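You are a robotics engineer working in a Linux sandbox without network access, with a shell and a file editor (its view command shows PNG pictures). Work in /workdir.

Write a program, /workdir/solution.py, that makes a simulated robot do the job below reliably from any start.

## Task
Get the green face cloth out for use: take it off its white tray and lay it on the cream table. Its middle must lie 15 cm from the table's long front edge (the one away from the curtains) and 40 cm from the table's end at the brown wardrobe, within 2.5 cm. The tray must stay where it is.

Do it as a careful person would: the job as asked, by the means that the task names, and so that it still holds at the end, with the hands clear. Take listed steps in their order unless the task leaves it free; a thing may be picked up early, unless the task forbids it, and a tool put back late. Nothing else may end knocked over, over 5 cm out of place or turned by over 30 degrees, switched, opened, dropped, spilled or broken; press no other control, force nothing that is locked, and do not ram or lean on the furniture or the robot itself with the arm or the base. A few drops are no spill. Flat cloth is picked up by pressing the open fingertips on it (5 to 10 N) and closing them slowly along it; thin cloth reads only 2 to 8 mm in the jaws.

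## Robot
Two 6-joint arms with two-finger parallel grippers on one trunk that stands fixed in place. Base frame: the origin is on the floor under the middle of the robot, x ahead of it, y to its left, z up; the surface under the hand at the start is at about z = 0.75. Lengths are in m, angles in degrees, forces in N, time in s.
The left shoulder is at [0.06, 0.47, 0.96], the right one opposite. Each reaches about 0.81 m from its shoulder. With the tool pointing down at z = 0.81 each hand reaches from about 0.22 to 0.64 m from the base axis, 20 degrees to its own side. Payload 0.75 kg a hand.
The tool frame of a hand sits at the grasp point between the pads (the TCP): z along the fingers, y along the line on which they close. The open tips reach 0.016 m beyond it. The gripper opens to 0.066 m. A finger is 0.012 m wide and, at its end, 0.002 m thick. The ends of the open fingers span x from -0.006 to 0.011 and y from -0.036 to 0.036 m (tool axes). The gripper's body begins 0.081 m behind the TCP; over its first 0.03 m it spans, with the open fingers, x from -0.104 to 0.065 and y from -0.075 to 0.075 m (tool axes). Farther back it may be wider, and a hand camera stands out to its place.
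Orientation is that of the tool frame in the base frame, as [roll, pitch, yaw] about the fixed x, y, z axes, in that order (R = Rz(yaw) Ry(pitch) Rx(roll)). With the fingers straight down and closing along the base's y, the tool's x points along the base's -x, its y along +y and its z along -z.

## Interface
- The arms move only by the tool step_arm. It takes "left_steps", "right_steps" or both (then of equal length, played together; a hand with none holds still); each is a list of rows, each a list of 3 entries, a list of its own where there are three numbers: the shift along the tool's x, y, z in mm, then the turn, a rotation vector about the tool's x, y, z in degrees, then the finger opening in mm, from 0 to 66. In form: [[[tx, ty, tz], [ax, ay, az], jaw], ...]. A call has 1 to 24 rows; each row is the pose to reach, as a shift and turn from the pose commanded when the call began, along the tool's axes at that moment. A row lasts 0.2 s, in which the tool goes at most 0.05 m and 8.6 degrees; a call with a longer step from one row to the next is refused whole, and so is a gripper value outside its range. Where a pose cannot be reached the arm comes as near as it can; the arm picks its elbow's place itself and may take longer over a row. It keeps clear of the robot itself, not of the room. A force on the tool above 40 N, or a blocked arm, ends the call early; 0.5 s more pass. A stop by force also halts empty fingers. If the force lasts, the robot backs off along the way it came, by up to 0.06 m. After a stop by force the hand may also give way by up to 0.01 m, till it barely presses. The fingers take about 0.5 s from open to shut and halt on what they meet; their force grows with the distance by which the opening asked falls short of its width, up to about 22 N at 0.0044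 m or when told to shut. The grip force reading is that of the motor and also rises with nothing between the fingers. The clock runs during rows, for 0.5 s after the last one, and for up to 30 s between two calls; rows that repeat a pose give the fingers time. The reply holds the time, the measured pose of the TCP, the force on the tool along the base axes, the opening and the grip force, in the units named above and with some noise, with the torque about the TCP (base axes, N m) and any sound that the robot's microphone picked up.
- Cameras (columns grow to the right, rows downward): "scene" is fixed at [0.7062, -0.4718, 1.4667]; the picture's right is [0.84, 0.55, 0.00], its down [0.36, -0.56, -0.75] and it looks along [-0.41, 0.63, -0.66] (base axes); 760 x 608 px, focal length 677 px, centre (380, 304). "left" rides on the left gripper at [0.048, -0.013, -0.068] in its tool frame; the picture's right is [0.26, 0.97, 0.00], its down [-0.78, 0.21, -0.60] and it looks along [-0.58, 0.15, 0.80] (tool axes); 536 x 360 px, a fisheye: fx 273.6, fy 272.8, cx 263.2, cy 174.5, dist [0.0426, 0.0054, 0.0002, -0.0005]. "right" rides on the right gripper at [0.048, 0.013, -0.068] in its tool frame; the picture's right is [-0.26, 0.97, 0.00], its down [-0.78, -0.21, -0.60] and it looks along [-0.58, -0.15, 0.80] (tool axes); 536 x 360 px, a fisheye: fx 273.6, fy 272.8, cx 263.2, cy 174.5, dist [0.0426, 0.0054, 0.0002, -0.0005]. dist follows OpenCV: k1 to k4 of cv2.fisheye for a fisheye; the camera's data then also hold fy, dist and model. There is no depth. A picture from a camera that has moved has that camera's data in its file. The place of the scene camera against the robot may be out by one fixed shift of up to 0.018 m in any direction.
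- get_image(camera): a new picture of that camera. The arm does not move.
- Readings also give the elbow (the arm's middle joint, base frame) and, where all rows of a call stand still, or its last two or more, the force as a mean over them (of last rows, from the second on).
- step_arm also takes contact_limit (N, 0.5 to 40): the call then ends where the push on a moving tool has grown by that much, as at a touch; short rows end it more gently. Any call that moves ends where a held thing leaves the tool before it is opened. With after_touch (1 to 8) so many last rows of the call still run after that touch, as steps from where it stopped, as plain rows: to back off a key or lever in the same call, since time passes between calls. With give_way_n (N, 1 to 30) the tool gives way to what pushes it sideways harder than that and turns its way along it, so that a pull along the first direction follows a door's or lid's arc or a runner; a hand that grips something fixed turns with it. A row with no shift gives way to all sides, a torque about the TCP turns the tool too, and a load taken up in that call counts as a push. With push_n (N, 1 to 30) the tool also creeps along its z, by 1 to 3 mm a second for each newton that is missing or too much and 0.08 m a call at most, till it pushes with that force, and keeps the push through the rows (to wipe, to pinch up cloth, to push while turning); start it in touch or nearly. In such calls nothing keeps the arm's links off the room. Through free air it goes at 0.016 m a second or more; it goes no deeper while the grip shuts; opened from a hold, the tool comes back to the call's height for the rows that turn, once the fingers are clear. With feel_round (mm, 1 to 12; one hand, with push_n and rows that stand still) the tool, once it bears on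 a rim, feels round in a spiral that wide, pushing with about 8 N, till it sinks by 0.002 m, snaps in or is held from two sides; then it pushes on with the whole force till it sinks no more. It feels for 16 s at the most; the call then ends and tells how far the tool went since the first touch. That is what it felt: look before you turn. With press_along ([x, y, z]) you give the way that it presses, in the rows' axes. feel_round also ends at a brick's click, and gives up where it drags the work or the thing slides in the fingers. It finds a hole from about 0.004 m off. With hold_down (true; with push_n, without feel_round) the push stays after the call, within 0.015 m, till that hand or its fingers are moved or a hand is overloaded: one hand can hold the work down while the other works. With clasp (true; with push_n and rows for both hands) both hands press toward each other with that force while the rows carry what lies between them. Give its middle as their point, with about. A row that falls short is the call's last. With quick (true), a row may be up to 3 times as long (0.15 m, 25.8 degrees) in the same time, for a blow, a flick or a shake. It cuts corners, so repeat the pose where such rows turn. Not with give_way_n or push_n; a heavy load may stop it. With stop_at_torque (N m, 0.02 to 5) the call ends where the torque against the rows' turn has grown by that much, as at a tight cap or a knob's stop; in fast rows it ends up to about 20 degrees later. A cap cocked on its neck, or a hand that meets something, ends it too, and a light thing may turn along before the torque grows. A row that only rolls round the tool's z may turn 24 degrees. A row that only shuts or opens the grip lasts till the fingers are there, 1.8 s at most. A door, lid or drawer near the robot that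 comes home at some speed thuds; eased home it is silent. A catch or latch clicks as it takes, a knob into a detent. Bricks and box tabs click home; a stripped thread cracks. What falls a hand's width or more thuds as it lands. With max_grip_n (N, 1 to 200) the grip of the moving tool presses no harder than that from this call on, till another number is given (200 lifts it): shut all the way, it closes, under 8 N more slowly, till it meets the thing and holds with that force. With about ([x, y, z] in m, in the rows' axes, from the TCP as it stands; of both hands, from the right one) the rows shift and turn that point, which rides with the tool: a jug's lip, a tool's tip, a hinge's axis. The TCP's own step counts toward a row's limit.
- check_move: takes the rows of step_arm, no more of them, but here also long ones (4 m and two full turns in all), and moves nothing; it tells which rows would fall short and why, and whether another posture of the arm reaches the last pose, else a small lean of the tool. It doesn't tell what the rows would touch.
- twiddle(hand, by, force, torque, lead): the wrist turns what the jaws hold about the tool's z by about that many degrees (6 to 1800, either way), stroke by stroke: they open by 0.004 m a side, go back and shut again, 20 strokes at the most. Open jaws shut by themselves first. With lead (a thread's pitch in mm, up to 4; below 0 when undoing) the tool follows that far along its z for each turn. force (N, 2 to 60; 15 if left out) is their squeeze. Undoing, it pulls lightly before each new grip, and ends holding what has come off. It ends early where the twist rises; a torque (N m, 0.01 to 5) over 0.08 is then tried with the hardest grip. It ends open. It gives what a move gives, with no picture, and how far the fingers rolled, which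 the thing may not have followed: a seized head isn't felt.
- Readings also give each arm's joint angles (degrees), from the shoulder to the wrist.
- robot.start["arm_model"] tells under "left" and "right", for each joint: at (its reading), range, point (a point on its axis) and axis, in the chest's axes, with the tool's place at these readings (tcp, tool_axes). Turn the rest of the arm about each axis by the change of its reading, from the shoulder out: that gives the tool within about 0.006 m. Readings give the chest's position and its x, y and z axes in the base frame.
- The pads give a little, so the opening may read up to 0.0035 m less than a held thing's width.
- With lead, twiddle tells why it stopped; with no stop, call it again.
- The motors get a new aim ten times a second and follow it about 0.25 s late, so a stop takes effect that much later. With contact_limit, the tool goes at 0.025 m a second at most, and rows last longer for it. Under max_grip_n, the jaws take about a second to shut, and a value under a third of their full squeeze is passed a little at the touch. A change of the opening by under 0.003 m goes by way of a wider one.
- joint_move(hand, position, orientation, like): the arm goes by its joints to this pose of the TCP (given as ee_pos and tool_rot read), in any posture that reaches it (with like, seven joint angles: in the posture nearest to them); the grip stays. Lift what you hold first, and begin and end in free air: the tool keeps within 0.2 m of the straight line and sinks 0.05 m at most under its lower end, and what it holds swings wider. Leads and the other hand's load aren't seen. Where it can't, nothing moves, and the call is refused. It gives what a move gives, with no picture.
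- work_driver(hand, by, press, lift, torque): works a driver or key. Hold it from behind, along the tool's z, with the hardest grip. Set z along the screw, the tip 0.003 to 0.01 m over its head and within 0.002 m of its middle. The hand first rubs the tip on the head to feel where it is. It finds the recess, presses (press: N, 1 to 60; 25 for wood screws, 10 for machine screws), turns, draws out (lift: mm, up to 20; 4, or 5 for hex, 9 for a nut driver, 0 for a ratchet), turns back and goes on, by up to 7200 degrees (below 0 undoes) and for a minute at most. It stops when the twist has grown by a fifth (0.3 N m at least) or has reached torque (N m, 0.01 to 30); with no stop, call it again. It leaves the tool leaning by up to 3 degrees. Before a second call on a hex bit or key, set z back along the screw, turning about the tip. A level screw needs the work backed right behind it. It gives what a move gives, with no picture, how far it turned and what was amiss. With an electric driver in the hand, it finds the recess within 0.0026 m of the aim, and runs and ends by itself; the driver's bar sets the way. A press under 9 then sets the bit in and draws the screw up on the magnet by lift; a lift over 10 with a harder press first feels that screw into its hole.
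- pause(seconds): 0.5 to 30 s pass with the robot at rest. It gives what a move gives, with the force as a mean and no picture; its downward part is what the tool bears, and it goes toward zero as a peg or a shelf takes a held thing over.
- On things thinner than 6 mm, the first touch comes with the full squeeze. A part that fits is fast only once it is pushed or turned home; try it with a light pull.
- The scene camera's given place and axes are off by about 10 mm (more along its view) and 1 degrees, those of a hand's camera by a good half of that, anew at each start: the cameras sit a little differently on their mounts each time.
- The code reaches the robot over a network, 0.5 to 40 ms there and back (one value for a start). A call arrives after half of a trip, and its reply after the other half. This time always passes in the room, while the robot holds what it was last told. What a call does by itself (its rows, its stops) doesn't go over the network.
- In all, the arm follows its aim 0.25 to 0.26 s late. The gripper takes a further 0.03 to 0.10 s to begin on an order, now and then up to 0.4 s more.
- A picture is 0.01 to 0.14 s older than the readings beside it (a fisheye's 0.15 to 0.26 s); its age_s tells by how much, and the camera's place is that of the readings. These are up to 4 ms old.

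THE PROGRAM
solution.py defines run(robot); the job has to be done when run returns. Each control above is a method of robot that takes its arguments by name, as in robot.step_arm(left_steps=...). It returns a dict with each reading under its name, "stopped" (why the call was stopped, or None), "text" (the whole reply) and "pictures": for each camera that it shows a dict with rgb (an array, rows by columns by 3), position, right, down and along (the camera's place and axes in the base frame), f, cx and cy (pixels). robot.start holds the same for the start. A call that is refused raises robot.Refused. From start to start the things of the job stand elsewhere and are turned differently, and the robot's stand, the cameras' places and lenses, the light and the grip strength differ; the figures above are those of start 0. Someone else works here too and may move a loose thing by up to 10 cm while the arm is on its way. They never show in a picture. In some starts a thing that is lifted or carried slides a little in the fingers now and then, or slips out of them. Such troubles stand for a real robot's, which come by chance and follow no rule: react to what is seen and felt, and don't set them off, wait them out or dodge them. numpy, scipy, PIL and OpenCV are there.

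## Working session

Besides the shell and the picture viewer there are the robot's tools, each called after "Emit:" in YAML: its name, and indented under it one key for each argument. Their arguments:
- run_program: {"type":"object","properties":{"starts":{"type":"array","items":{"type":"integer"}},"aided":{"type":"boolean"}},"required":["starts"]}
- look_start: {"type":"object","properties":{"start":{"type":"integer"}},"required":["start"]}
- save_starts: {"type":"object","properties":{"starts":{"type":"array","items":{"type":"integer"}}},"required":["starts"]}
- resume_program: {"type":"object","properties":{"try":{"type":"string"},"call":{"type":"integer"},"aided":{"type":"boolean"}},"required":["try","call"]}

Start 0 reads:
time_s: 0.0
left_ee_pos: [0.3178, 0.1567, 1.0626]
left_tool_rot: [179.6, -0.5, 179.8]
left_contact_force: [-0.4, 0.3, 0.1]
left_ft_torque: [-0.07, -0.01, 0.0]
left_finger_gap: 0.0661
left_grip_force: 0.1
left_joint angles: [50.5, 9.5, 0.0, 77.4, 0.1, 93.7, 50.3]
left_elbow: [0.1269, 0.3862, 1.2459]
right_ee_pos: [0.3767, -0.1822, 0.9846]
right_tool_rot: [-179.5, -0.4, -179.9]
right_contact_force: [0.0, -0.9, 0.0]
right_ft_torque: [-0.01, 0.0, -0.01]
right_finger_gap: 0.0661
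right_grip_force: 0.1
right_joint angles: [42.3, 14.9, 0.0, 84.8, -0.1, 81.0, 42.2]
right_elbow: [0.1571, -0.3782, 1.2351]
chest position: [0.0, 0.0, 0.9599]
chest axes: [[1.0, -0.0002, 0.0], [0.0002, 1.0, 0.0], [0.0, 0.0, 1.0]]
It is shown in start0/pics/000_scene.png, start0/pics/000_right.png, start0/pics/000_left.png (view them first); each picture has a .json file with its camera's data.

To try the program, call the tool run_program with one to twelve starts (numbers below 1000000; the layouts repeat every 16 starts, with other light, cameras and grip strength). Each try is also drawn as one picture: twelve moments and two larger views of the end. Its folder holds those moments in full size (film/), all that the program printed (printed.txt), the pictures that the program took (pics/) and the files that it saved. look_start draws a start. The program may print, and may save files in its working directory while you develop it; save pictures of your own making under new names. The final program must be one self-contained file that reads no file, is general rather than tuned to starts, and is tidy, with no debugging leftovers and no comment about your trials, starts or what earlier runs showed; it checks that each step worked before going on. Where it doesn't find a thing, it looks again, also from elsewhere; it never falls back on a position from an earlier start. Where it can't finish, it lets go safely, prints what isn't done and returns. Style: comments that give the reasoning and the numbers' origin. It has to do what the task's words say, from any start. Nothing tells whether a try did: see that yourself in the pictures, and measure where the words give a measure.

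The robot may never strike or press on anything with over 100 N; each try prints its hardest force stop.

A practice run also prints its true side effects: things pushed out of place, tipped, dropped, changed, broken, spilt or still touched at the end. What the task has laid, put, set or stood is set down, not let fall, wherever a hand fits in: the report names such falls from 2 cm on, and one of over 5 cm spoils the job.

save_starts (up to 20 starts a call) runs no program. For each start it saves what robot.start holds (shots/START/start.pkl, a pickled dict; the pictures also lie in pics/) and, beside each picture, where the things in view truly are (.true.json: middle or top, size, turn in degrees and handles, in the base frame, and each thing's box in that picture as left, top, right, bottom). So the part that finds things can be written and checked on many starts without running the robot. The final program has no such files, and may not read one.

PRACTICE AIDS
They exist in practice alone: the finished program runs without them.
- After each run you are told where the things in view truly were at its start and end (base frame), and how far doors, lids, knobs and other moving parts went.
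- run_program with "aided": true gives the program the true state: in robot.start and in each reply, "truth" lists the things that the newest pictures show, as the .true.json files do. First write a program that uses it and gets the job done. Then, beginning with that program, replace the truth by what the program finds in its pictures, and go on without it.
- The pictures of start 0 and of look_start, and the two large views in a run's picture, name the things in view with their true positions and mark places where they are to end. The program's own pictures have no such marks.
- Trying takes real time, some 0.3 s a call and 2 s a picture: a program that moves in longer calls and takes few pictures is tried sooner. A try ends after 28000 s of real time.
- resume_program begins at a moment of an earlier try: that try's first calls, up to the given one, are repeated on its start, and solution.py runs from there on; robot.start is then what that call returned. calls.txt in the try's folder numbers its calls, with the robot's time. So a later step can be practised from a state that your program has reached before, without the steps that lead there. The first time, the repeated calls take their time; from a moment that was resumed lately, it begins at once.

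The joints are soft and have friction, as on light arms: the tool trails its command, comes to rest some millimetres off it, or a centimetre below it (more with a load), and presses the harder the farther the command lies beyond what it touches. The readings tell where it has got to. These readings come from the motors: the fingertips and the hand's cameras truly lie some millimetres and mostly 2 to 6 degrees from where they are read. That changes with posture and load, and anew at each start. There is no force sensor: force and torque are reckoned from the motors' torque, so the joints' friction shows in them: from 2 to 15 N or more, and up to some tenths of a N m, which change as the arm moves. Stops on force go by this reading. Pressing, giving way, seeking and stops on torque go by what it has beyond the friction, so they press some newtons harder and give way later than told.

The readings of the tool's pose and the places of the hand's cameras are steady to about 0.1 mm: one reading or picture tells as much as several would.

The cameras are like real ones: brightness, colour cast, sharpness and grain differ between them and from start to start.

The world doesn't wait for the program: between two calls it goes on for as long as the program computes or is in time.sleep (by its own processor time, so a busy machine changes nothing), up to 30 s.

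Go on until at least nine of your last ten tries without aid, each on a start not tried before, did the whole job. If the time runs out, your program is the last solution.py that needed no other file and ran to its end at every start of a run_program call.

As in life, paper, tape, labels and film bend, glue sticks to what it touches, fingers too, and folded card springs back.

```bash
cd /workdir; ls -laR . | head -50; cat start0/pics/*.json; nproc; python3 -V
```

```text
.:
total 16
drwxr-xr-x  4 agent agent 4096 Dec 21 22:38 .
drwxr-xr-x 22 root  root  4096 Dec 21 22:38 ..
drwxr-xr-x  2 agent agent 4096 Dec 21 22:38 pics
drwxr-xr-x  3 agent agent 4096 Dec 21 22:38 start0

./pics:
total 8
drwxr-xr-x 2 agent agent 4096 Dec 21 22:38 .
drwxr-xr-x 4 agent agent 4096 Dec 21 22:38 ..

./start0:
total 12
drwxr-xr-x 3 agent agent 4096 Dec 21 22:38 .
drwxr-xr-x 4 agent agent 4096 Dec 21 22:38 ..
drwxr-xr-x 2 agent agent 4096 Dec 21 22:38 pics

./start0/pics:
total 972
drwxr-xr-x 2 agent agent   4096 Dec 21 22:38 .
drwxr-xr-x 3 agent agent   4096 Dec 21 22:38 ..
-rw-r--r-- 1 agent agent    274 Jan  1  1970 000_left.json
-rw-r--r-- 1 agent agent 222288 Jan  1  1970 000_left.png
-rw-r--r-- 1 agent agent    276 Jan  1  1970 000_right.json
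-rw-r--r-- 1 agent agent 222703 Jan  1  1970 000_right.png
-rw-r--r-- 1 agent agent    195 Jan  1  1970 000_scene.json
-rw-r--r-- 1 agent agent 521609 Jan  1  1970 000_scene.png
{"position": [0.2695, 0.1452, 1.1297], "right": [-0.2532, 0.9674, 0.0093], "down": [0.7816, 0.1989, 0.5912], "along": [0.5701, 0.1569, -0.8065], "f": 273.6, "cx": 263.2, "cy": 174.5, "fy": 272.8, "dist": [0.0426, 0.0054, 0.0002, -0.0005], "model": "fisheye", "age_s": 0.174}{"position": [0.3299, -0.1685, 1.0529], "right": [0.2547, 0.9669, -0.0101], "down": [0.7804, -0.1995, 0.5926], "along": [0.571, -0.1588, -0.8054], "f": 273.6, "cx": 263.2, "cy": 174.5, "fy": 272.8, "dist": [0.0426, 0.0054, 0.0002, -0.0005], "model": "fisheye", "age_s": 0.207}{"position": [0.7062, -0.4718, 1.4667], "right": [0.8385, 0.545, 0.0], "down": [0.3611, -0.5555, -0.749], "along": [-0.4082, 0.628, -0.6625], "f": 677.2, "cx": 380.0, "cy": 304.0, "age_s": 0.056}2
Python 3.13.15
```

View /workdir/start0/pics/000_scene.png

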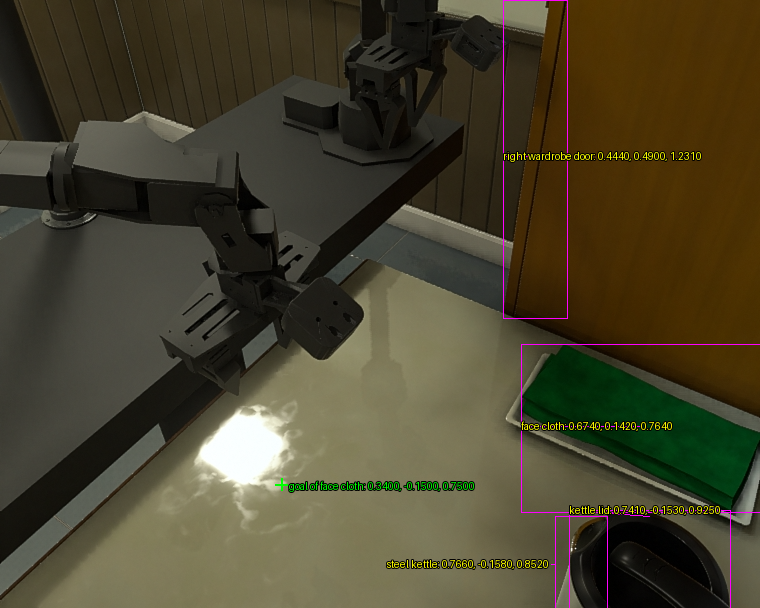

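View /workdir/start0/pics/000_right.png

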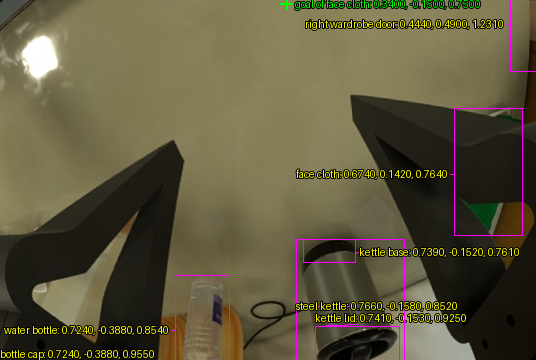

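View /workdir/start0/pics/000_left.png

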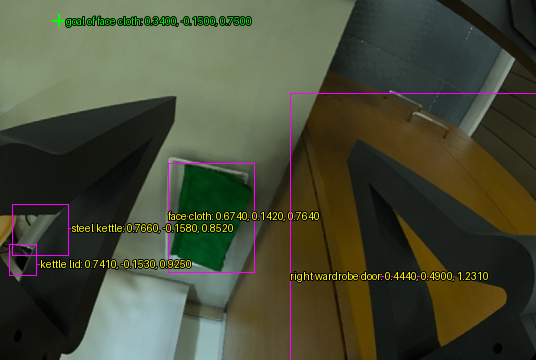

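Emit:
save_starts:
  starts: [0,1,2,3,4,5,6,7,8,9,10,11,12,13,14,15]

```text
shots/0: start.pkl, pics/000_scene.true.json, pics/000_right.true.json, pics/000_left.true.json
shots/1: start.pkl, pics/000_scene.true.json, pics/000_right.true.json, pics/000_left.true.json
shots/2: start.pkl, pics/000_scene.true.json, pics/000_right.true.json, pics/000_left.true.json
shots/3: start.pkl, pics/000_scene.true.json, pics/000_right.true.json, pics/000_left.true.json
shots/4: start.pkl, pics/000_scene.true.json, pics/000_right.true.json, pics/000_left.true.json
shots/5: start.pkl, pics/000_scene.true.json, pics/000_right.true.json, pics/000_left.true.json
shots/6: start.pkl, pics/000_scene.true.json, pics/000_right.true.json, pics/000_left.true.json
shots/7: start.pkl, pics/000_scene.true.json, pics/000_right.true.json, pics/000_left.true.json
shots/8: start.pkl, pics/000_scene.true.json, pics/000_right.true.json, pics/000_left.true.json
shots/9: start.pkl, pics/000_scene.true.json, pics/000_right.true.json, pics/000_left.true.json
shots/10: start.pkl, pics/000_scene.true.json, pics/000_right.true.json, pics/000_left.true.json
shots/11: start.pkl, pics/000_scene.true.json, pics/000_right.true.json, pics/000_left.true.json
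shots/12: start.pkl, pics/000_scene.true.json, pics/000_right.true.json, pics/000_left.true.json
shots/13: start.pkl, pics/000_scene.true.json, pics/000_right.true.json, pics/000_left.true.json
shots/14: start.pkl, pics/000_scene.true.json, pics/000_right.true.json, pics/000_left.true.json
shots/15: start.pkl, pics/000_scene.true.json, pics/000_right.true.json, pics/000_left.true.json
```

```bash
cd /workdir; ls shots/0/pics; cat shots/0/pics/000_scene.true.json; echo; cat shots/0/pics/000_left.true.json; echo; python3 -c "
import pickle
d=pickle.load(open('shots/0/start.pkl','rb'))
for k,v in d.items():
    if k=='pictures':
        for c,p in v.items(): print(c,{a:(b if a!='rgb' else b.shape) for a,b in p.items()})
    else: print(k,':',v)
"
python3 -c "
from PIL import Image
for cam,(w,h) in {'scene':(507,405),'left':(536,360),'right':(536,360)}.items():
  for part in range(2):
    im=Image.new('RGB',(w*3,h*3))
    for j,i in enumerate(range(part*8,part*8+8)):
        im.paste(Image.open(f'shots/{i}/pics/000_{cam}.png').resize((w,h)),((j%3)*w,(j//3)*h))
    im.save(f'pics/m_{cam}_{part}.png')
"
```

```text
000_left.json
000_left.png
000_left.true.json
000_right.json
000_right.png
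000_right.true.json
000_scene.json
000_scene.png
000_scene.true.json
{"time_s": 0.0, "things": [{"name": "face cloth", "centre": [0.674, 0.142, 0.764], "corners": [[0.801, 0.078, 0.765], [0.807, 0.199, 0.773], [0.55, 0.202, 0.783], [0.545, 0.084, 0.763]], "top_z": 0.783, "box": [521, 344, 760, 512]}, {"name": "table front strip", "top": [0.32, -0.416, 0.75], "size": [1.2, 0.23], "yaw": -90.0}, {"name": "kettle lid", "centre": [0.741, -0.153, 0.925], "size": [0.114, 0.119, 0.052], "yaw": -13.0, "tilt": 0, "foot_top_z": [0.899, 0.951], "handles": [[0.741, -0.153, 0.943]], "box": [569, 510, 730, 608]}, {"name": "right wardrobe door", "centre": [0.444, 0.49, 1.231], "handles": [[0.401, 0.673, 1.06]], "moves": "turns", "axis": [0.0, 0.0, 1.0], "pivot": [0.434, 0.264, 0.0], "now": 0.0, "shut_open": [0.0, 86.0], "box": [503, 0, 567, 318]}, {"name": "bottle cap", "centre": [0.724, -0.388, 0.955], "size": [0.032, 0.032, 0.014], "yaw": 162.0, "tilt": 0, "foot_top_z": [0.949, 0.962]}, {"name": "steel kettle", "centre": [0.766, -0.158, 0.852], "size": [0.168, 0.113, 0.179], "yaw": -13.0, "tilt": 0, "foot_top_z": [0.763, 0.941], "handles": [[0.837, -0.175, 0.868]], "box": [555, 516, 607, 608]}, {"name": "kettle base", "centre": [0.739, -0.152, 0.761], "size": [0.106, 0.106, 0.022], "yaw": -13.0, "tilt": 0, "foot_top_z": [0.75, 0.771]}, {"name": "water bottle", "centre": [0.724, -0.388, 0.854], "size": [0.061, 0.058, 0.209], "yaw": 162.0, "tilt": 0, "foot_top_z": [0.75, 0.959]}]}
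{"time_s": 0.0, "things": [{"name": "face cloth", "centre": [0.674, 0.142, 0.764], "corners": [[0.801, 0.078, 0.765], [0.807, 0.199, 0.773], [0.55, 0.202, 0.783], [0.545, 0.084, 0.763]], "top_z": 0.783, "box": [168, 163, 254, 272]}, {"name": "table front strip", "top": [0.32, -0.416, 0.75], "size": [1.2, 0.23], "yaw": -90.0}, {"name": "kettle lid", "centre": [0.741, -0.153, 0.925], "size": [0.114, 0.119, 0.052], "yaw": -13.0, "tilt": 0, "foot_top_z": [0.899, 0.951], "handles": [[0.741, -0.153, 0.943]], "box": [9, 244, 36, 275]}, {"name": "right wardrobe door", "centre": [0.444, 0.49, 1.231], "handles": [[0.401, 0.673, 1.06]], "moves": "turns", "axis": [0.0, 0.0, 1.0], "pivot": [0.434, 0.264, 0.0], "now": 0.0, "shut_open": [0.0, 86.0], "box": [290, 93, 591, 455]}, {"name": "bottle cap", "centre": [0.724, -0.388, 0.955], "size": [0.032, 0.032, 0.014], "yaw": 162.0, "tilt": 0, "foot_top_z": [0.949, 0.962]}, {"name": "steel kettle", "centre": [0.766, -0.158, 0.852], "size": [0.168, 0.113, 0.179], "yaw": -13.0, "tilt": 0, "foot_top_z": [0.763, 0.941], "handles": [[0.837, -0.175, 0.868]], "box": [12, 204, 68, 255]}, {"name": "kettle base", "centre": [0.739, -0.152, 0.761], "size": [0.106, 0.106, 0.022], "yaw": -13.0, "tilt": 0, "foot_top_z": [0.75, 0.771]}, {"name": "water bottle", "centre": [0.724, -0.388, 0.854], "size": [0.061, 0.058, 0.209], "yaw": 162.0, "tilt": 0, "foot_top_z": [0.75, 0.959]}]}
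stopped : None
text : time_s: 0.0
left_ee_pos: [0.3178, 0.1567, 1.0626]
left_tool_rot: [179.6, -0.5, 179.8]
left_contact_force: [-0.4, 0.3, 0.1]
left_ft_torque: [-0.07, -0.01, 0.0]
left_finger_gap: 0.0661
left_grip_force: 0.1
left_joint angles: [50.5, 9.5, 0.0, 77.4, 0.1, 93.7, 50.3]
left_elbow: [0.1269, 0.3862, 1.2459]
right_ee_pos: [0.3767, -0.1822, 0.9846]
right_tool_rot: [-179.5, -0.4, -179.9]
right_contact_force: [0.0, -0.9, 0.0]
right_ft_torque: [-0.01, 0.0, -0.01]
right_finger_gap: 0.0661
right_grip_force: 0.1
right_joint angles: [42.3, 14.9, 0.0, 84.8, -0.1, 81.0, 42.2]
right_elbow: [0.1571, -0.3782, 1.2351]
chest position: [0.0, 0.0, 0.9599]
chest axes: [[1.0, -0.0002, 0.0], [0.0002, 1.0, 0.0], [0.0, 0.0, 1.0]]
time_s : 0.0
left_ee_pos : [0.3178, 0.1567, 1.0626]
left_tool_rot : [179.6, -0.5, 179.8]
left_contact_force : [-0.4, 0.3, 0.1]
left_ft_torque : [-0.07, -0.01, 0.0]
left_finger_gap : 0.0661
left_grip_force : 0.1
left_joint angles : [50.5, 9.5, 0.0, 77.4, 0.1, 93.7, 50.3]
left_elbow : [0.1269, 0.3862, 1.2459]
right_ee_pos : [0.3767, -0.1822, 0.9846]
right_tool_rot : [-179.5, -0.4, -179.9]
right_contact_force : [0.0, -0.9, 0.0]
right_ft_torque : [-0.01, 0.0, -0.01]
right_finger_gap : 0.0661
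right_grip_force : 0.1
right_joint angles : [42.3, 14.9, 0.0, 84.8, -0.1, 81.0, 42.2]
right_elbow : [0.1571, -0.3782, 1.2351]
chest position : [0.0, 0.0, 0.9599]
chest axes : [[1.0, -0.0002, 0.0], [0.0002, 1.0, 0.0], [0.0, 0.0, 1.0]]
scene {'position': array([ 0.7062, -0.4718,  1.4667]), 'right': array([0.8385, 0.545 , 0.    ]), 'down': array([ 0.3611, -0.5555, -0.749 ]), 'along': array([-0.4082,  0.628 , -0.6625]), 'f': 677.2, 'cx': 380.0, 'cy': 304.0, 'age_s': 0.056, 'rgb': (608, 760, 3)}
right {'position': array([ 0.3299, -0.1685,  1.0529]), 'right': array([ 0.2547,  0.9669, -0.0101]), 'down': array([ 0.7804, -0.1995,  0.5926]), 'along': array([ 0.571 , -0.1588, -0.8054]), 'f': 273.6, 'cx': 263.2, 'cy': 174.5, 'fy': 272.8, 'dist': array([ 0.0426,  0.0054,  0.0002, -0.0005]), 'model': 'fisheye', 'age_s': 0.207, 'rgb': (360, 536, 3)}
left {'position': array([0.2695, 0.1452, 1.1297]), 'right': array([-0.2532,  0.9674,  0.0093]), 'down': array([0.7816, 0.1989, 0.5912]), 'along': array([ 0.5701,  0.1569, -0.8065]), 'f': 273.6, 'cx': 263.2, 'cy': 174.5, 'fy': 272.8, 'dist': array([ 0.0426,  0.0054,  0.0002, -0.0005]), 'model': 'fisheye', 'age_s': 0.174, 'rgb': (360, 536, 3)}
arm_model : {'left': {'at': [50.49, 9.46, 0.0, 77.45, 0.14, 93.7, 50.3], 'range': [[-175.0, 175.0], [-104.0, 70.0], [0.0, 0.0], [2.0, 178.0], [-175.0, 175.0], [-105.0, 126.0], [-175.0, 175.0]], 'point': [[0.06, 0.47, -0.048], [0.06, 0.47, 0.0], [0.06, 0.47, 0.0], [0.1287, 0.3866, 0.2861], [0.2558, 0.2326, 0.2969], [0.3193, 0.1555, 0.3023], [0.3184, 0.1562, 0.1976]], 'axis': [[0.0, 0.0, -1.0], [0.7716, 0.6362, 0.0], [0.0, 0.0, 0.0], [0.7716, 0.6362, 0.0], [-0.6352, 0.7704, -0.054], [0.7716, 0.636, -0.0025], [0.0086, -0.0066, 0.9999]], 'slides': [False, False, False, False, False, False, False], 'tcp': [0.3176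, 0.1568, 0.1026], 'tool_axes': [[-1.0, 0.0027, 0.0079], [0.0028, 1.0, 0.0065], [-0.0078, 0.0066, -0.9999]]}, 'right': {'at': [42.31, 14.85, 0.0, 84.78, -0.09, 81.02, 42.2], 'range': [[-175.0, 175.0], [-104.0, 70.0], [0.0, 0.0], [2.0, 178.0], [-175.0, 175.0], [-105.0, 126.0], [-175.0, 175.0]], 'point': [[0.06, -0.47, -0.0481], [0.06, -0.47, 0.0], [0.06, -0.47, 0.0], [0.1594, -0.3795, 0.2747], [0.3053, -0.2468, 0.2412], [0.3782, -0.1804, 0.2245], [0.3774, -0.1813, 0.1197]], 'axis': [[0.0, 0.0, 1.0], [-0.6731, 0.7395, 0.0], [0.0, 0.0, 0.0], [-0.6731, 0.7395, 0.0], [0.7291, 0.6636, -0.1674], [-0.6733, 0.7393, -0.0016], [-0.0075, -0.009, -0.9999]], 'slides': [False, False, False, False, False, False, False], 'tcp': [0.3767, -0.1822, 0.0247], 'tool_axes': [[-1.0, -0.0013, 0.0067], [-0.0014, 1.0, -0.009], [-0.0067, -0.009, -0.9999]]}}
```

View /workdir/pics/m_scene_0.png

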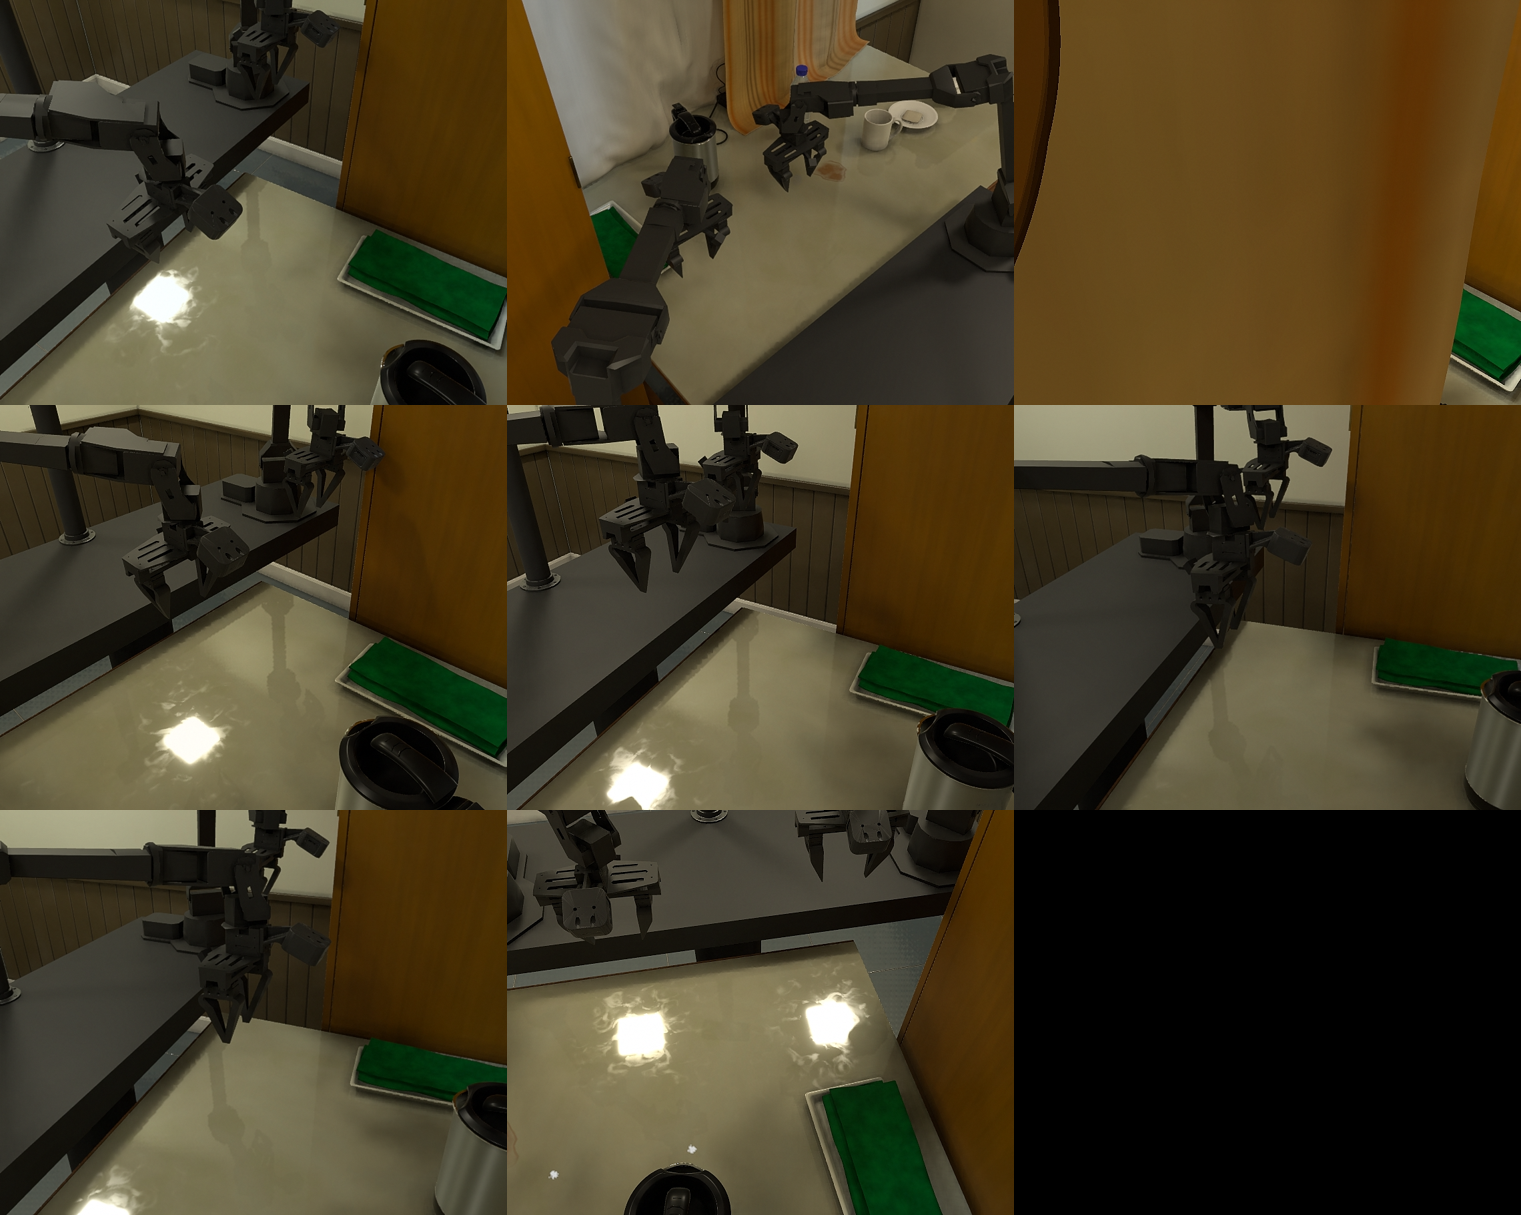

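View /workdir/pics/m_scene_1.png

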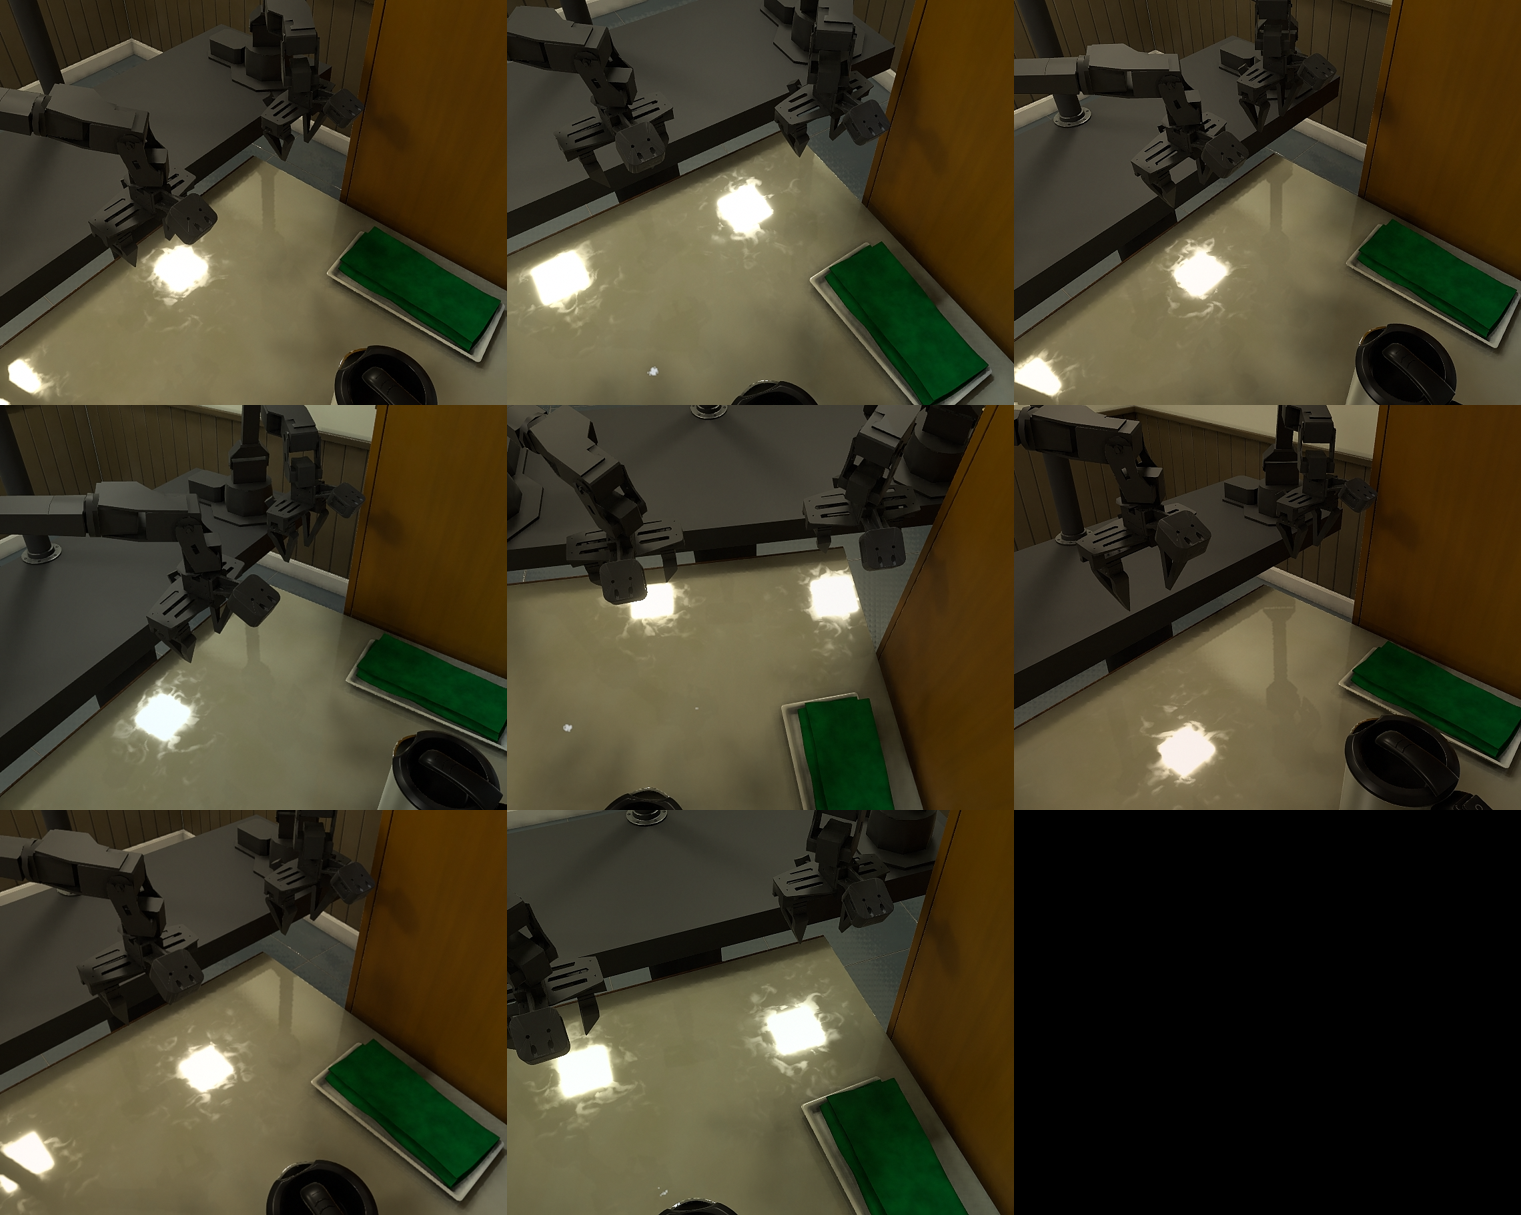

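```bash
cd /workdir; python3 -c "
import pickle,json,numpy as np
np.set_printoptions(precision=3,suppress=True,linewidth=200)
for i in range(16):
    d=pickle.load(open(f'shots/{i}/start.pkl','rb'))
    T={}
    for c in ['scene','left','right']:
        for t in json.load(open(f'shots/{i}/pics/000_{c}.true.json'))['things']: T[t['name']]=t
    print('==',i,'L',d['left_ee_pos'],d['left_tool_rot'],'R',d['right_ee_pos'],'cam',d['pictures']['scene']['position'],d['pictures']['scene']['f'],d['pictures']['left']['f'], d['chest position'], d['arm_model']['left']['point'][1])
    for n,t in T.items():
        if n in('bottle cap','kettle lid','kettle base'): continue
        print('   ',n,{k:v for k,v in t.items() if k in('centre','corners','top','size','yaw','pivot','top_z')})
"
```

```text
== 0 L [0.3178, 0.1567, 1.0626] [179.6, -0.5, 179.8] R [0.3767, -0.1822, 0.9846] cam [ 0.706 -0.472  1.467] 677.2 273.6 [0.0, 0.0, 0.9599] [0.06, 0.47, 0.0]
    face cloth {'centre': [0.674, 0.142, 0.764], 'corners': [[0.801, 0.078, 0.765], [0.807, 0.199, 0.773], [0.55, 0.202, 0.783], [0.545, 0.084, 0.763]], 'top_z': 0.783}
    table front strip {'top': [0.32, -0.416, 0.75], 'size': [1.2, 0.23], 'yaw': -90.0}
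    right wardrobe door {'centre': [0.444, 0.49, 1.231], 'pivot': [0.434, 0.264, 0.0]}
    steel kettle {'centre': [0.766, -0.158, 0.852], 'size': [0.168, 0.113, 0.179], 'yaw': -13.0}
    water bottle {'centre': [0.724, -0.388, 0.854], 'size': [0.061, 0.058, 0.209], 'yaw': 162.0}
== 1 L [0.3254, 0.1407, 1.015] [179.4, -0.4, 179.9] R [0.3839, -0.1654, 0.9893] cam [-0.211  0.484  1.75 ] 835.2 273.6 [-0.0001, 0.0002, 0.9599] [0.06, 0.47, 0.0]
    face cloth {'centre': [0.674, 0.142, 0.764], 'corners': [[0.801, 0.078, 0.765], [0.807, 0.199, 0.773], [0.55, 0.202, 0.783], [0.545, 0.084, 0.763]], 'top_z': 0.783}
    table front strip {'top': [0.32, -0.416, 0.75], 'size': [1.2, 0.23], 'yaw': -90.0}
    steel kettle {'centre': [0.766, -0.158, 0.852], 'size': [0.168, 0.113, 0.179], 'yaw': -13.0}
    right wardrobe door {'centre': [0.444, 0.49, 1.231], 'pivot': [0.434, 0.264, 0.0]}
    white tray {'centre': [0.676, 0.129, 0.758], 'size': [0.136, 0.288, 0.017], 'yaw': -88.0}
    kettle switch {'centre': [0.83, -0.173, 0.943], 'pivot': [0.816, -0.17, 0.942]}
== 2 L [0.3855, 0.1621, 0.979] [179.7, -0.5, -180.0] R [0.3338, -0.1186, 1.0108] cam [ 0.898 -0.449  1.305] 715.2 273.6 [-0.0001, 0.0, 0.9599] [0.06, 0.47, 0.0]
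    face cloth {'centre': [0.674, 0.143, 0.764], 'corners': [[0.801, 0.079, 0.765], [0.807, 0.199, 0.773], [0.55, 0.202, 0.783], [0.545, 0.084, 0.763]], 'top_z': 0.783}
    table front strip {'top': [0.32, -0.416, 0.75], 'size': [1.2, 0.23], 'yaw': -90.0}
    white tray {'centre': [0.676, 0.129, 0.758], 'size': [0.136, 0.288, 0.017], 'yaw': -87.0}
    right wardrobe door {'centre': [0.444, 0.49, 1.231], 'pivot': [0.434, 0.264, 0.0]}
== 3 L [0.3716, 0.188, 1.0069] [179.6, -0.6, 180.0] R [0.3947, -0.1359, 0.9706] cam [ 0.832 -0.462  1.339] 683.3 273.6 [0.0, -0.0, 0.96] [0.06, 0.47, 0.0]
    face cloth {'centre': [0.674, 0.143, 0.764], 'corners': [[0.801, 0.079, 0.765], [0.807, 0.199, 0.773], [0.55, 0.202, 0.783], [0.545, 0.084, 0.763]], 'top_z': 0.783}
    table front strip {'top': [0.32, -0.416, 0.75], 'size': [1.2, 0.23], 'yaw': -90.0}
    right wardrobe door {'centre': [0.444, 0.49, 1.231], 'pivot': [0.434, 0.264, 0.0]}
    steel kettle {'centre': [0.766, -0.158, 0.852], 'size': [0.168, 0.113, 0.179], 'yaw': -13.0}
    white tray {'centre': [0.676, 0.129, 0.758], 'size': [0.136, 0.288, 0.017], 'yaw': -87.0}
    kettle switch {'centre': [0.83, -0.173, 0.943], 'pivot': [0.816, -0.17, 0.942]}
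== 4 L [0.2714, 0.1024, 1.0629] [179.4, -0.3, 179.9] R [0.3133, -0.166, 1.0595] cam [ 0.705 -0.592  1.342] 693.7 273.6 [-0.0002, -0.0, 0.9602] [0.06, 0.47, 0.0]
    face cloth {'centre': [0.674, 0.142, 0.764], 'corners': [[0.801, 0.078, 0.765], [0.807, 0.199, 0.773], [0.55, 0.202, 0.783], [0.545, 0.084, 0.763]], 'top_z': 0.783}
    table front strip {'top': [0.32, -0.416, 0.75], 'size': [1.2, 0.23], 'yaw': -90.0}
== 5 L [0.3093, 0.1723, 1.0557] [179.6, -0.4, 179.9] R [0.3323, -0.1202, 0.9823] cam [ 0.56  -0.646  1.295] 713.7 273.6 [0.0002, -0.0, 0.9599] [0.06, 0.47, 0.0]
    face cloth {'centre': [0.674, 0.192, 0.764], 'corners': [[0.801, 0.128, 0.765], [0.807, 0.249, 0.773], [0.55, 0.252, 0.783], [0.545, 0.134, 0.763]], 'top_z': 0.783}
    table front strip {'top': [0.32, -0.366, 0.75], 'size': [1.2, 0.23], 'yaw': -90.0}
    right wardrobe door {'centre': [0.444, 0.54, 1.231], 'pivot': [0.434, 0.314, 0.0]}
    steel kettle {'centre': [0.766, -0.108, 0.852], 'size': [0.168, 0.113, 0.179], 'yaw': -13.0}
== 6 L [0.3192, 0.1533, 1.0454] [179.5, -0.5, 179.9] R [0.3965, -0.1318, 0.9717] cam [ 0.617 -0.647  1.301] 693.6 273.6 [-0.0001, 0.0001, 0.9599] [0.06, 0.47, 0.0]
    face cloth {'centre': [0.674, 0.143, 0.764], 'corners': [[0.801, 0.079, 0.765], [0.807, 0.199, 0.773], [0.55, 0.202, 0.783], [0.545, 0.084, 0.763]], 'top_z': 0.783}
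    table front strip {'top': [0.32, -0.416, 0.75], 'size': [1.2, 0.23], 'yaw': -90.0}
    water bottle {'centre': [0.544, -0.439, 0.854], 'size': [0.061, 0.058, 0.209], 'yaw': 162.0}
    steel kettle {'centre': [0.766, -0.158, 0.852], 'size': [0.168, 0.113, 0.179], 'yaw': -13.0}
    right wardrobe door {'centre': [0.444, 0.49, 1.231], 'pivot': [0.434, 0.264, 0.0]}
    kettle switch {'centre': [0.83, -0.173, 0.943], 'pivot': [0.816, -0.17, 0.942]}
    white tray {'centre': [0.676, 0.129, 0.758], 'size': [0.136, 0.288, 0.017], 'yaw': -87.0}
== 7 L [0.3166, 0.1584, 1.0366] [179.5, -0.6, 179.9] R [0.3711, -0.193, 1.018] cam [ 0.901 -0.071  1.511] 754.1 273.6 [-0.0, 0.0001, 0.9601] [0.06, 0.47, 0.0]
    face cloth {'centre': [0.674, 0.142, 0.764], 'corners': [[0.801, 0.078, 0.765], [0.807, 0.199, 0.773], [0.55, 0.202, 0.783], [0.545, 0.084, 0.763]], 'top_z': 0.783}
    table front strip {'top': [0.32, -0.416, 0.75], 'size': [1.2, 0.23], 'yaw': -90.0}
    right wardrobe door {'centre': [0.444, 0.49, 1.231], 'pivot': [0.434, 0.264, 0.0]}
    steel kettle {'centre': [0.766, -0.158, 0.852], 'size': [0.168, 0.113, 0.179], 'yaw': -13.0}
== 8 L [0.3961, 0.1321, 0.9587] [179.6, -0.7, 179.9] R [0.3732, -0.1877, 0.9583] cam [ 0.762 -0.434  1.481] 693.0 273.6 [-0.0001, 0.0001, 0.96] [0.06, 0.47, 0.0]
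    face cloth {'centre': [0.674, 0.142, 0.764], 'corners': [[0.801, 0.078, 0.765], [0.807, 0.199, 0.773], [0.55, 0.202, 0.783], [0.545, 0.084, 0.763]], 'top_z': 0.783}
    table front strip {'top': [0.32, -0.416, 0.75], 'size': [1.2, 0.23], 'yaw': -90.0}
    white tray {'centre': [0.676, 0.129, 0.758], 'size': [0.136, 0.288, 0.017], 'yaw': -88.0}
    water bottle {'centre': [0.598, -0.439, 0.854], 'size': [0.061, 0.058, 0.209], 'yaw': 162.0}
    steel kettle {'centre': [0.766, -0.158, 0.852], 'size': [0.168, 0.113, 0.179], 'yaw': -13.0}
== 9 L [0.4184, 0.1867, 0.9599] [179.7, -0.6, -179.7] R [0.3397, -0.098, 0.9911] cam [ 0.837 -0.199  1.526] 738.7 273.6 [-0.0001, -0.0001, 0.96] [0.06, 0.47, 0.0]
    face cloth {'centre': [0.674, 0.193, 0.764], 'corners': [[0.801, 0.129, 0.765], [0.807, 0.249, 0.773], [0.55, 0.252, 0.783], [0.545, 0.134, 0.763]], 'top_z': 0.783}
    table front strip {'top': [0.32, -0.366, 0.75], 'size': [1.2, 0.23], 'yaw': -90.0}
    white tray {'centre': [0.676, 0.179, 0.758], 'size': [0.136, 0.288, 0.017], 'yaw': -87.0}
    right wardrobe door {'centre': [0.444, 0.54, 1.231], 'pivot': [0.434, 0.314, 0.0]}
    steel kettle {'centre': [0.766, -0.108, 0.852], 'size': [0.168, 0.113, 0.179], 'yaw': -13.0}
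== 10 L [0.3244, 0.1427, 0.9916] [179.4, -0.4, -180.0] R [0.3426, -0.0868, 0.9794] cam [ 0.775 -0.392  1.463] 677.5 273.6 [-0.0001, -0.0, 0.9599] [0.06, 0.47, 0.0]
    face cloth {'centre': [0.674, 0.193, 0.764], 'corners': [[0.801, 0.129, 0.765], [0.807, 0.249, 0.773], [0.55, 0.252, 0.783], [0.545, 0.134, 0.763]], 'top_z': 0.783}
    table front strip {'top': [0.32, -0.366, 0.75], 'size': [1.2, 0.23], 'yaw': -90.0}
    white tray {'centre': [0.676, 0.179, 0.758], 'size': [0.136, 0.288, 0.017], 'yaw': -87.0}
    steel kettle {'centre': [0.766, -0.108, 0.852], 'size': [0.168, 0.113, 0.179], 'yaw': -13.0}
== 11 L [0.3769, 0.1824, 0.9689] [-179.9, -0.1, -179.7] R [0.3993, -0.1235, 0.97] cam [ 0.745 -0.461  1.425] 676.8 273.6 [-0.0, -0.0002, 0.9603] [0.06, 0.47, 0.0]
    face cloth {'centre': [0.674, 0.192, 0.764], 'corners': [[0.801, 0.128, 0.765], [0.807, 0.249, 0.773], [0.55, 0.252, 0.783], [0.545, 0.134, 0.763]], 'top_z': 0.783}
    table front strip {'top': [0.32, -0.366, 0.75], 'size': [1.2, 0.23], 'yaw': -90.0}
    white tray {'centre': [0.676, 0.179, 0.758], 'size': [0.136, 0.288, 0.017], 'yaw': -88.0}
    steel kettle {'centre': [0.766, -0.108, 0.852], 'size': [0.168, 0.113, 0.179], 'yaw': -13.0}
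    water bottle {'centre': [0.724, -0.302, 0.854], 'size': [0.061, 0.058, 0.209], 'yaw': 162.0}
    kettle switch {'centre': [0.83, -0.123, 0.943], 'pivot': [0.816, -0.12, 0.942]}
== 12 L [0.3807, 0.1673, 0.9913] [179.3, -0.8, 179.7] R [0.3928, -0.1415, 0.974] cam [ 0.832 -0.035  1.555] 715.8 273.6 [-0.0001, 0.0001, 0.9599] [0.06, 0.47, 0.0]
    face cloth {'centre': [0.674, 0.142, 0.764], 'corners': [[0.801, 0.078, 0.765], [0.807, 0.199, 0.773], [0.55, 0.202, 0.783], [0.545, 0.084, 0.763]], 'top_z': 0.783}
    table front strip {'top': [0.32, -0.416, 0.75], 'size': [1.2, 0.23], 'yaw': -90.0}
    white tray {'centre': [0.676, 0.129, 0.758], 'size': [0.136, 0.288, 0.017], 'yaw': -88.0}
    steel kettle {'centre': [0.766, -0.158, 0.852], 'size': [0.168, 0.113, 0.179], 'yaw': -13.0}
    right wardrobe door {'centre': [0.444, 0.49, 1.231], 'pivot': [0.434, 0.264, 0.0]}
    kettle switch {'centre': [0.83, -0.173, 0.943], 'pivot': [0.816, -0.17, 0.942]}
== 13 L [0.3939, 0.1384, 0.961] [179.7, -0.5, 179.9] R [0.3727, -0.1884, 1.0023] cam [ 0.849 -0.497  1.346] 714.5 273.6 [0.0001, -0.0, 0.9601] [0.06, 0.47, 0.0]
    face cloth {'centre': [0.674, 0.142, 0.764], 'corners': [[0.801, 0.078, 0.765], [0.807, 0.199, 0.773], [0.55, 0.202, 0.783], [0.545, 0.084, 0.763]], 'top_z': 0.783}
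    table front strip {'top': [0.32, -0.416, 0.75], 'size': [1.2, 0.23], 'yaw': -90.0}
    white tray {'centre': [0.676, 0.129, 0.758], 'size': [0.136, 0.288, 0.017], 'yaw': -88.0}
    steel kettle {'centre': [0.766, -0.158, 0.852], 'size': [0.168, 0.113, 0.179], 'yaw': -13.0}
    right wardrobe door {'centre': [0.444, 0.49, 1.231], 'pivot': [0.434, 0.264, 0.0]}
== 14 L [0.3868, 0.1573, 0.9756] [179.2, -0.9, -180.0] R [0.3928, -0.1428, 0.9744] cam [ 0.847 -0.338  1.454] 712.7 273.6 [0.0, 0.0001, 0.9599] [0.06, 0.47, 0.0]
    face cloth {'centre': [0.674, 0.142, 0.764], 'corners': [[0.801, 0.078, 0.765], [0.807, 0.199, 0.773], [0.55, 0.202, 0.783], [0.545, 0.084, 0.763]], 'top_z': 0.783}
    table front strip {'top': [0.32, -0.416, 0.75], 'size': [1.2, 0.23], 'yaw': -90.0}
    white tray {'centre': [0.676, 0.129, 0.758], 'size': [0.136, 0.288, 0.017], 'yaw': -88.0}
    steel kettle {'centre': [0.766, -0.158, 0.852], 'size': [0.168, 0.113, 0.179], 'yaw': -13.0}
    water bottle {'centre': [0.724, -0.359, 0.854], 'size': [0.061, 0.058, 0.209], 'yaw': 162.0}
    right wardrobe door {'centre': [0.444, 0.49, 1.231], 'pivot': [0.434, 0.264, 0.0]}
    kettle switch {'centre': [0.83, -0.173, 0.943], 'pivot': [0.816, -0.17, 0.942]}
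== 15 L [0.3898, 0.1454, 0.9691] [179.7, -0.6, 179.7] R [0.434, -0.2402, 0.9562] cam [ 0.904 -0.146  1.522] 835.2 273.6 [-0.0003, -0.0, 0.9601] [0.06, 0.47, 0.0]
    face cloth {'centre': [0.674, 0.143, 0.764], 'corners': [[0.801, 0.079, 0.765], [0.807, 0.199, 0.773], [0.55, 0.202, 0.783], [0.545, 0.084, 0.763]], 'top_z': 0.783}
    table front strip {'top': [0.32, -0.416, 0.75], 'size': [1.2, 0.23], 'yaw': -90.0}
    steel kettle {'centre': [0.766, -0.158, 0.852], 'size': [0.168, 0.113, 0.179], 'yaw': -13.0}
    white tray {'centre': [0.676, 0.129, 0.758], 'size': [0.136, 0.288, 0.017], 'yaw': -87.0}
    water bottle {'centre': [0.724, -0.472, 0.854], 'size': [0.061, 0.058, 0.209], 'yaw': 162.0}
    kettle switch {'centre': [0.83, -0.173, 0.943], 'pivot': [0.816, -0.17, 0.942]}
    mug {'centre': [0.515, -0.65, 0.797], 'size': [0.116, 0.078, 0.095], 'yaw': -125.0}
    right wardrobe door {'centre': [0.444, 0.49, 1.231], 'pivot': [0.434, 0.264, 0.0]}
```

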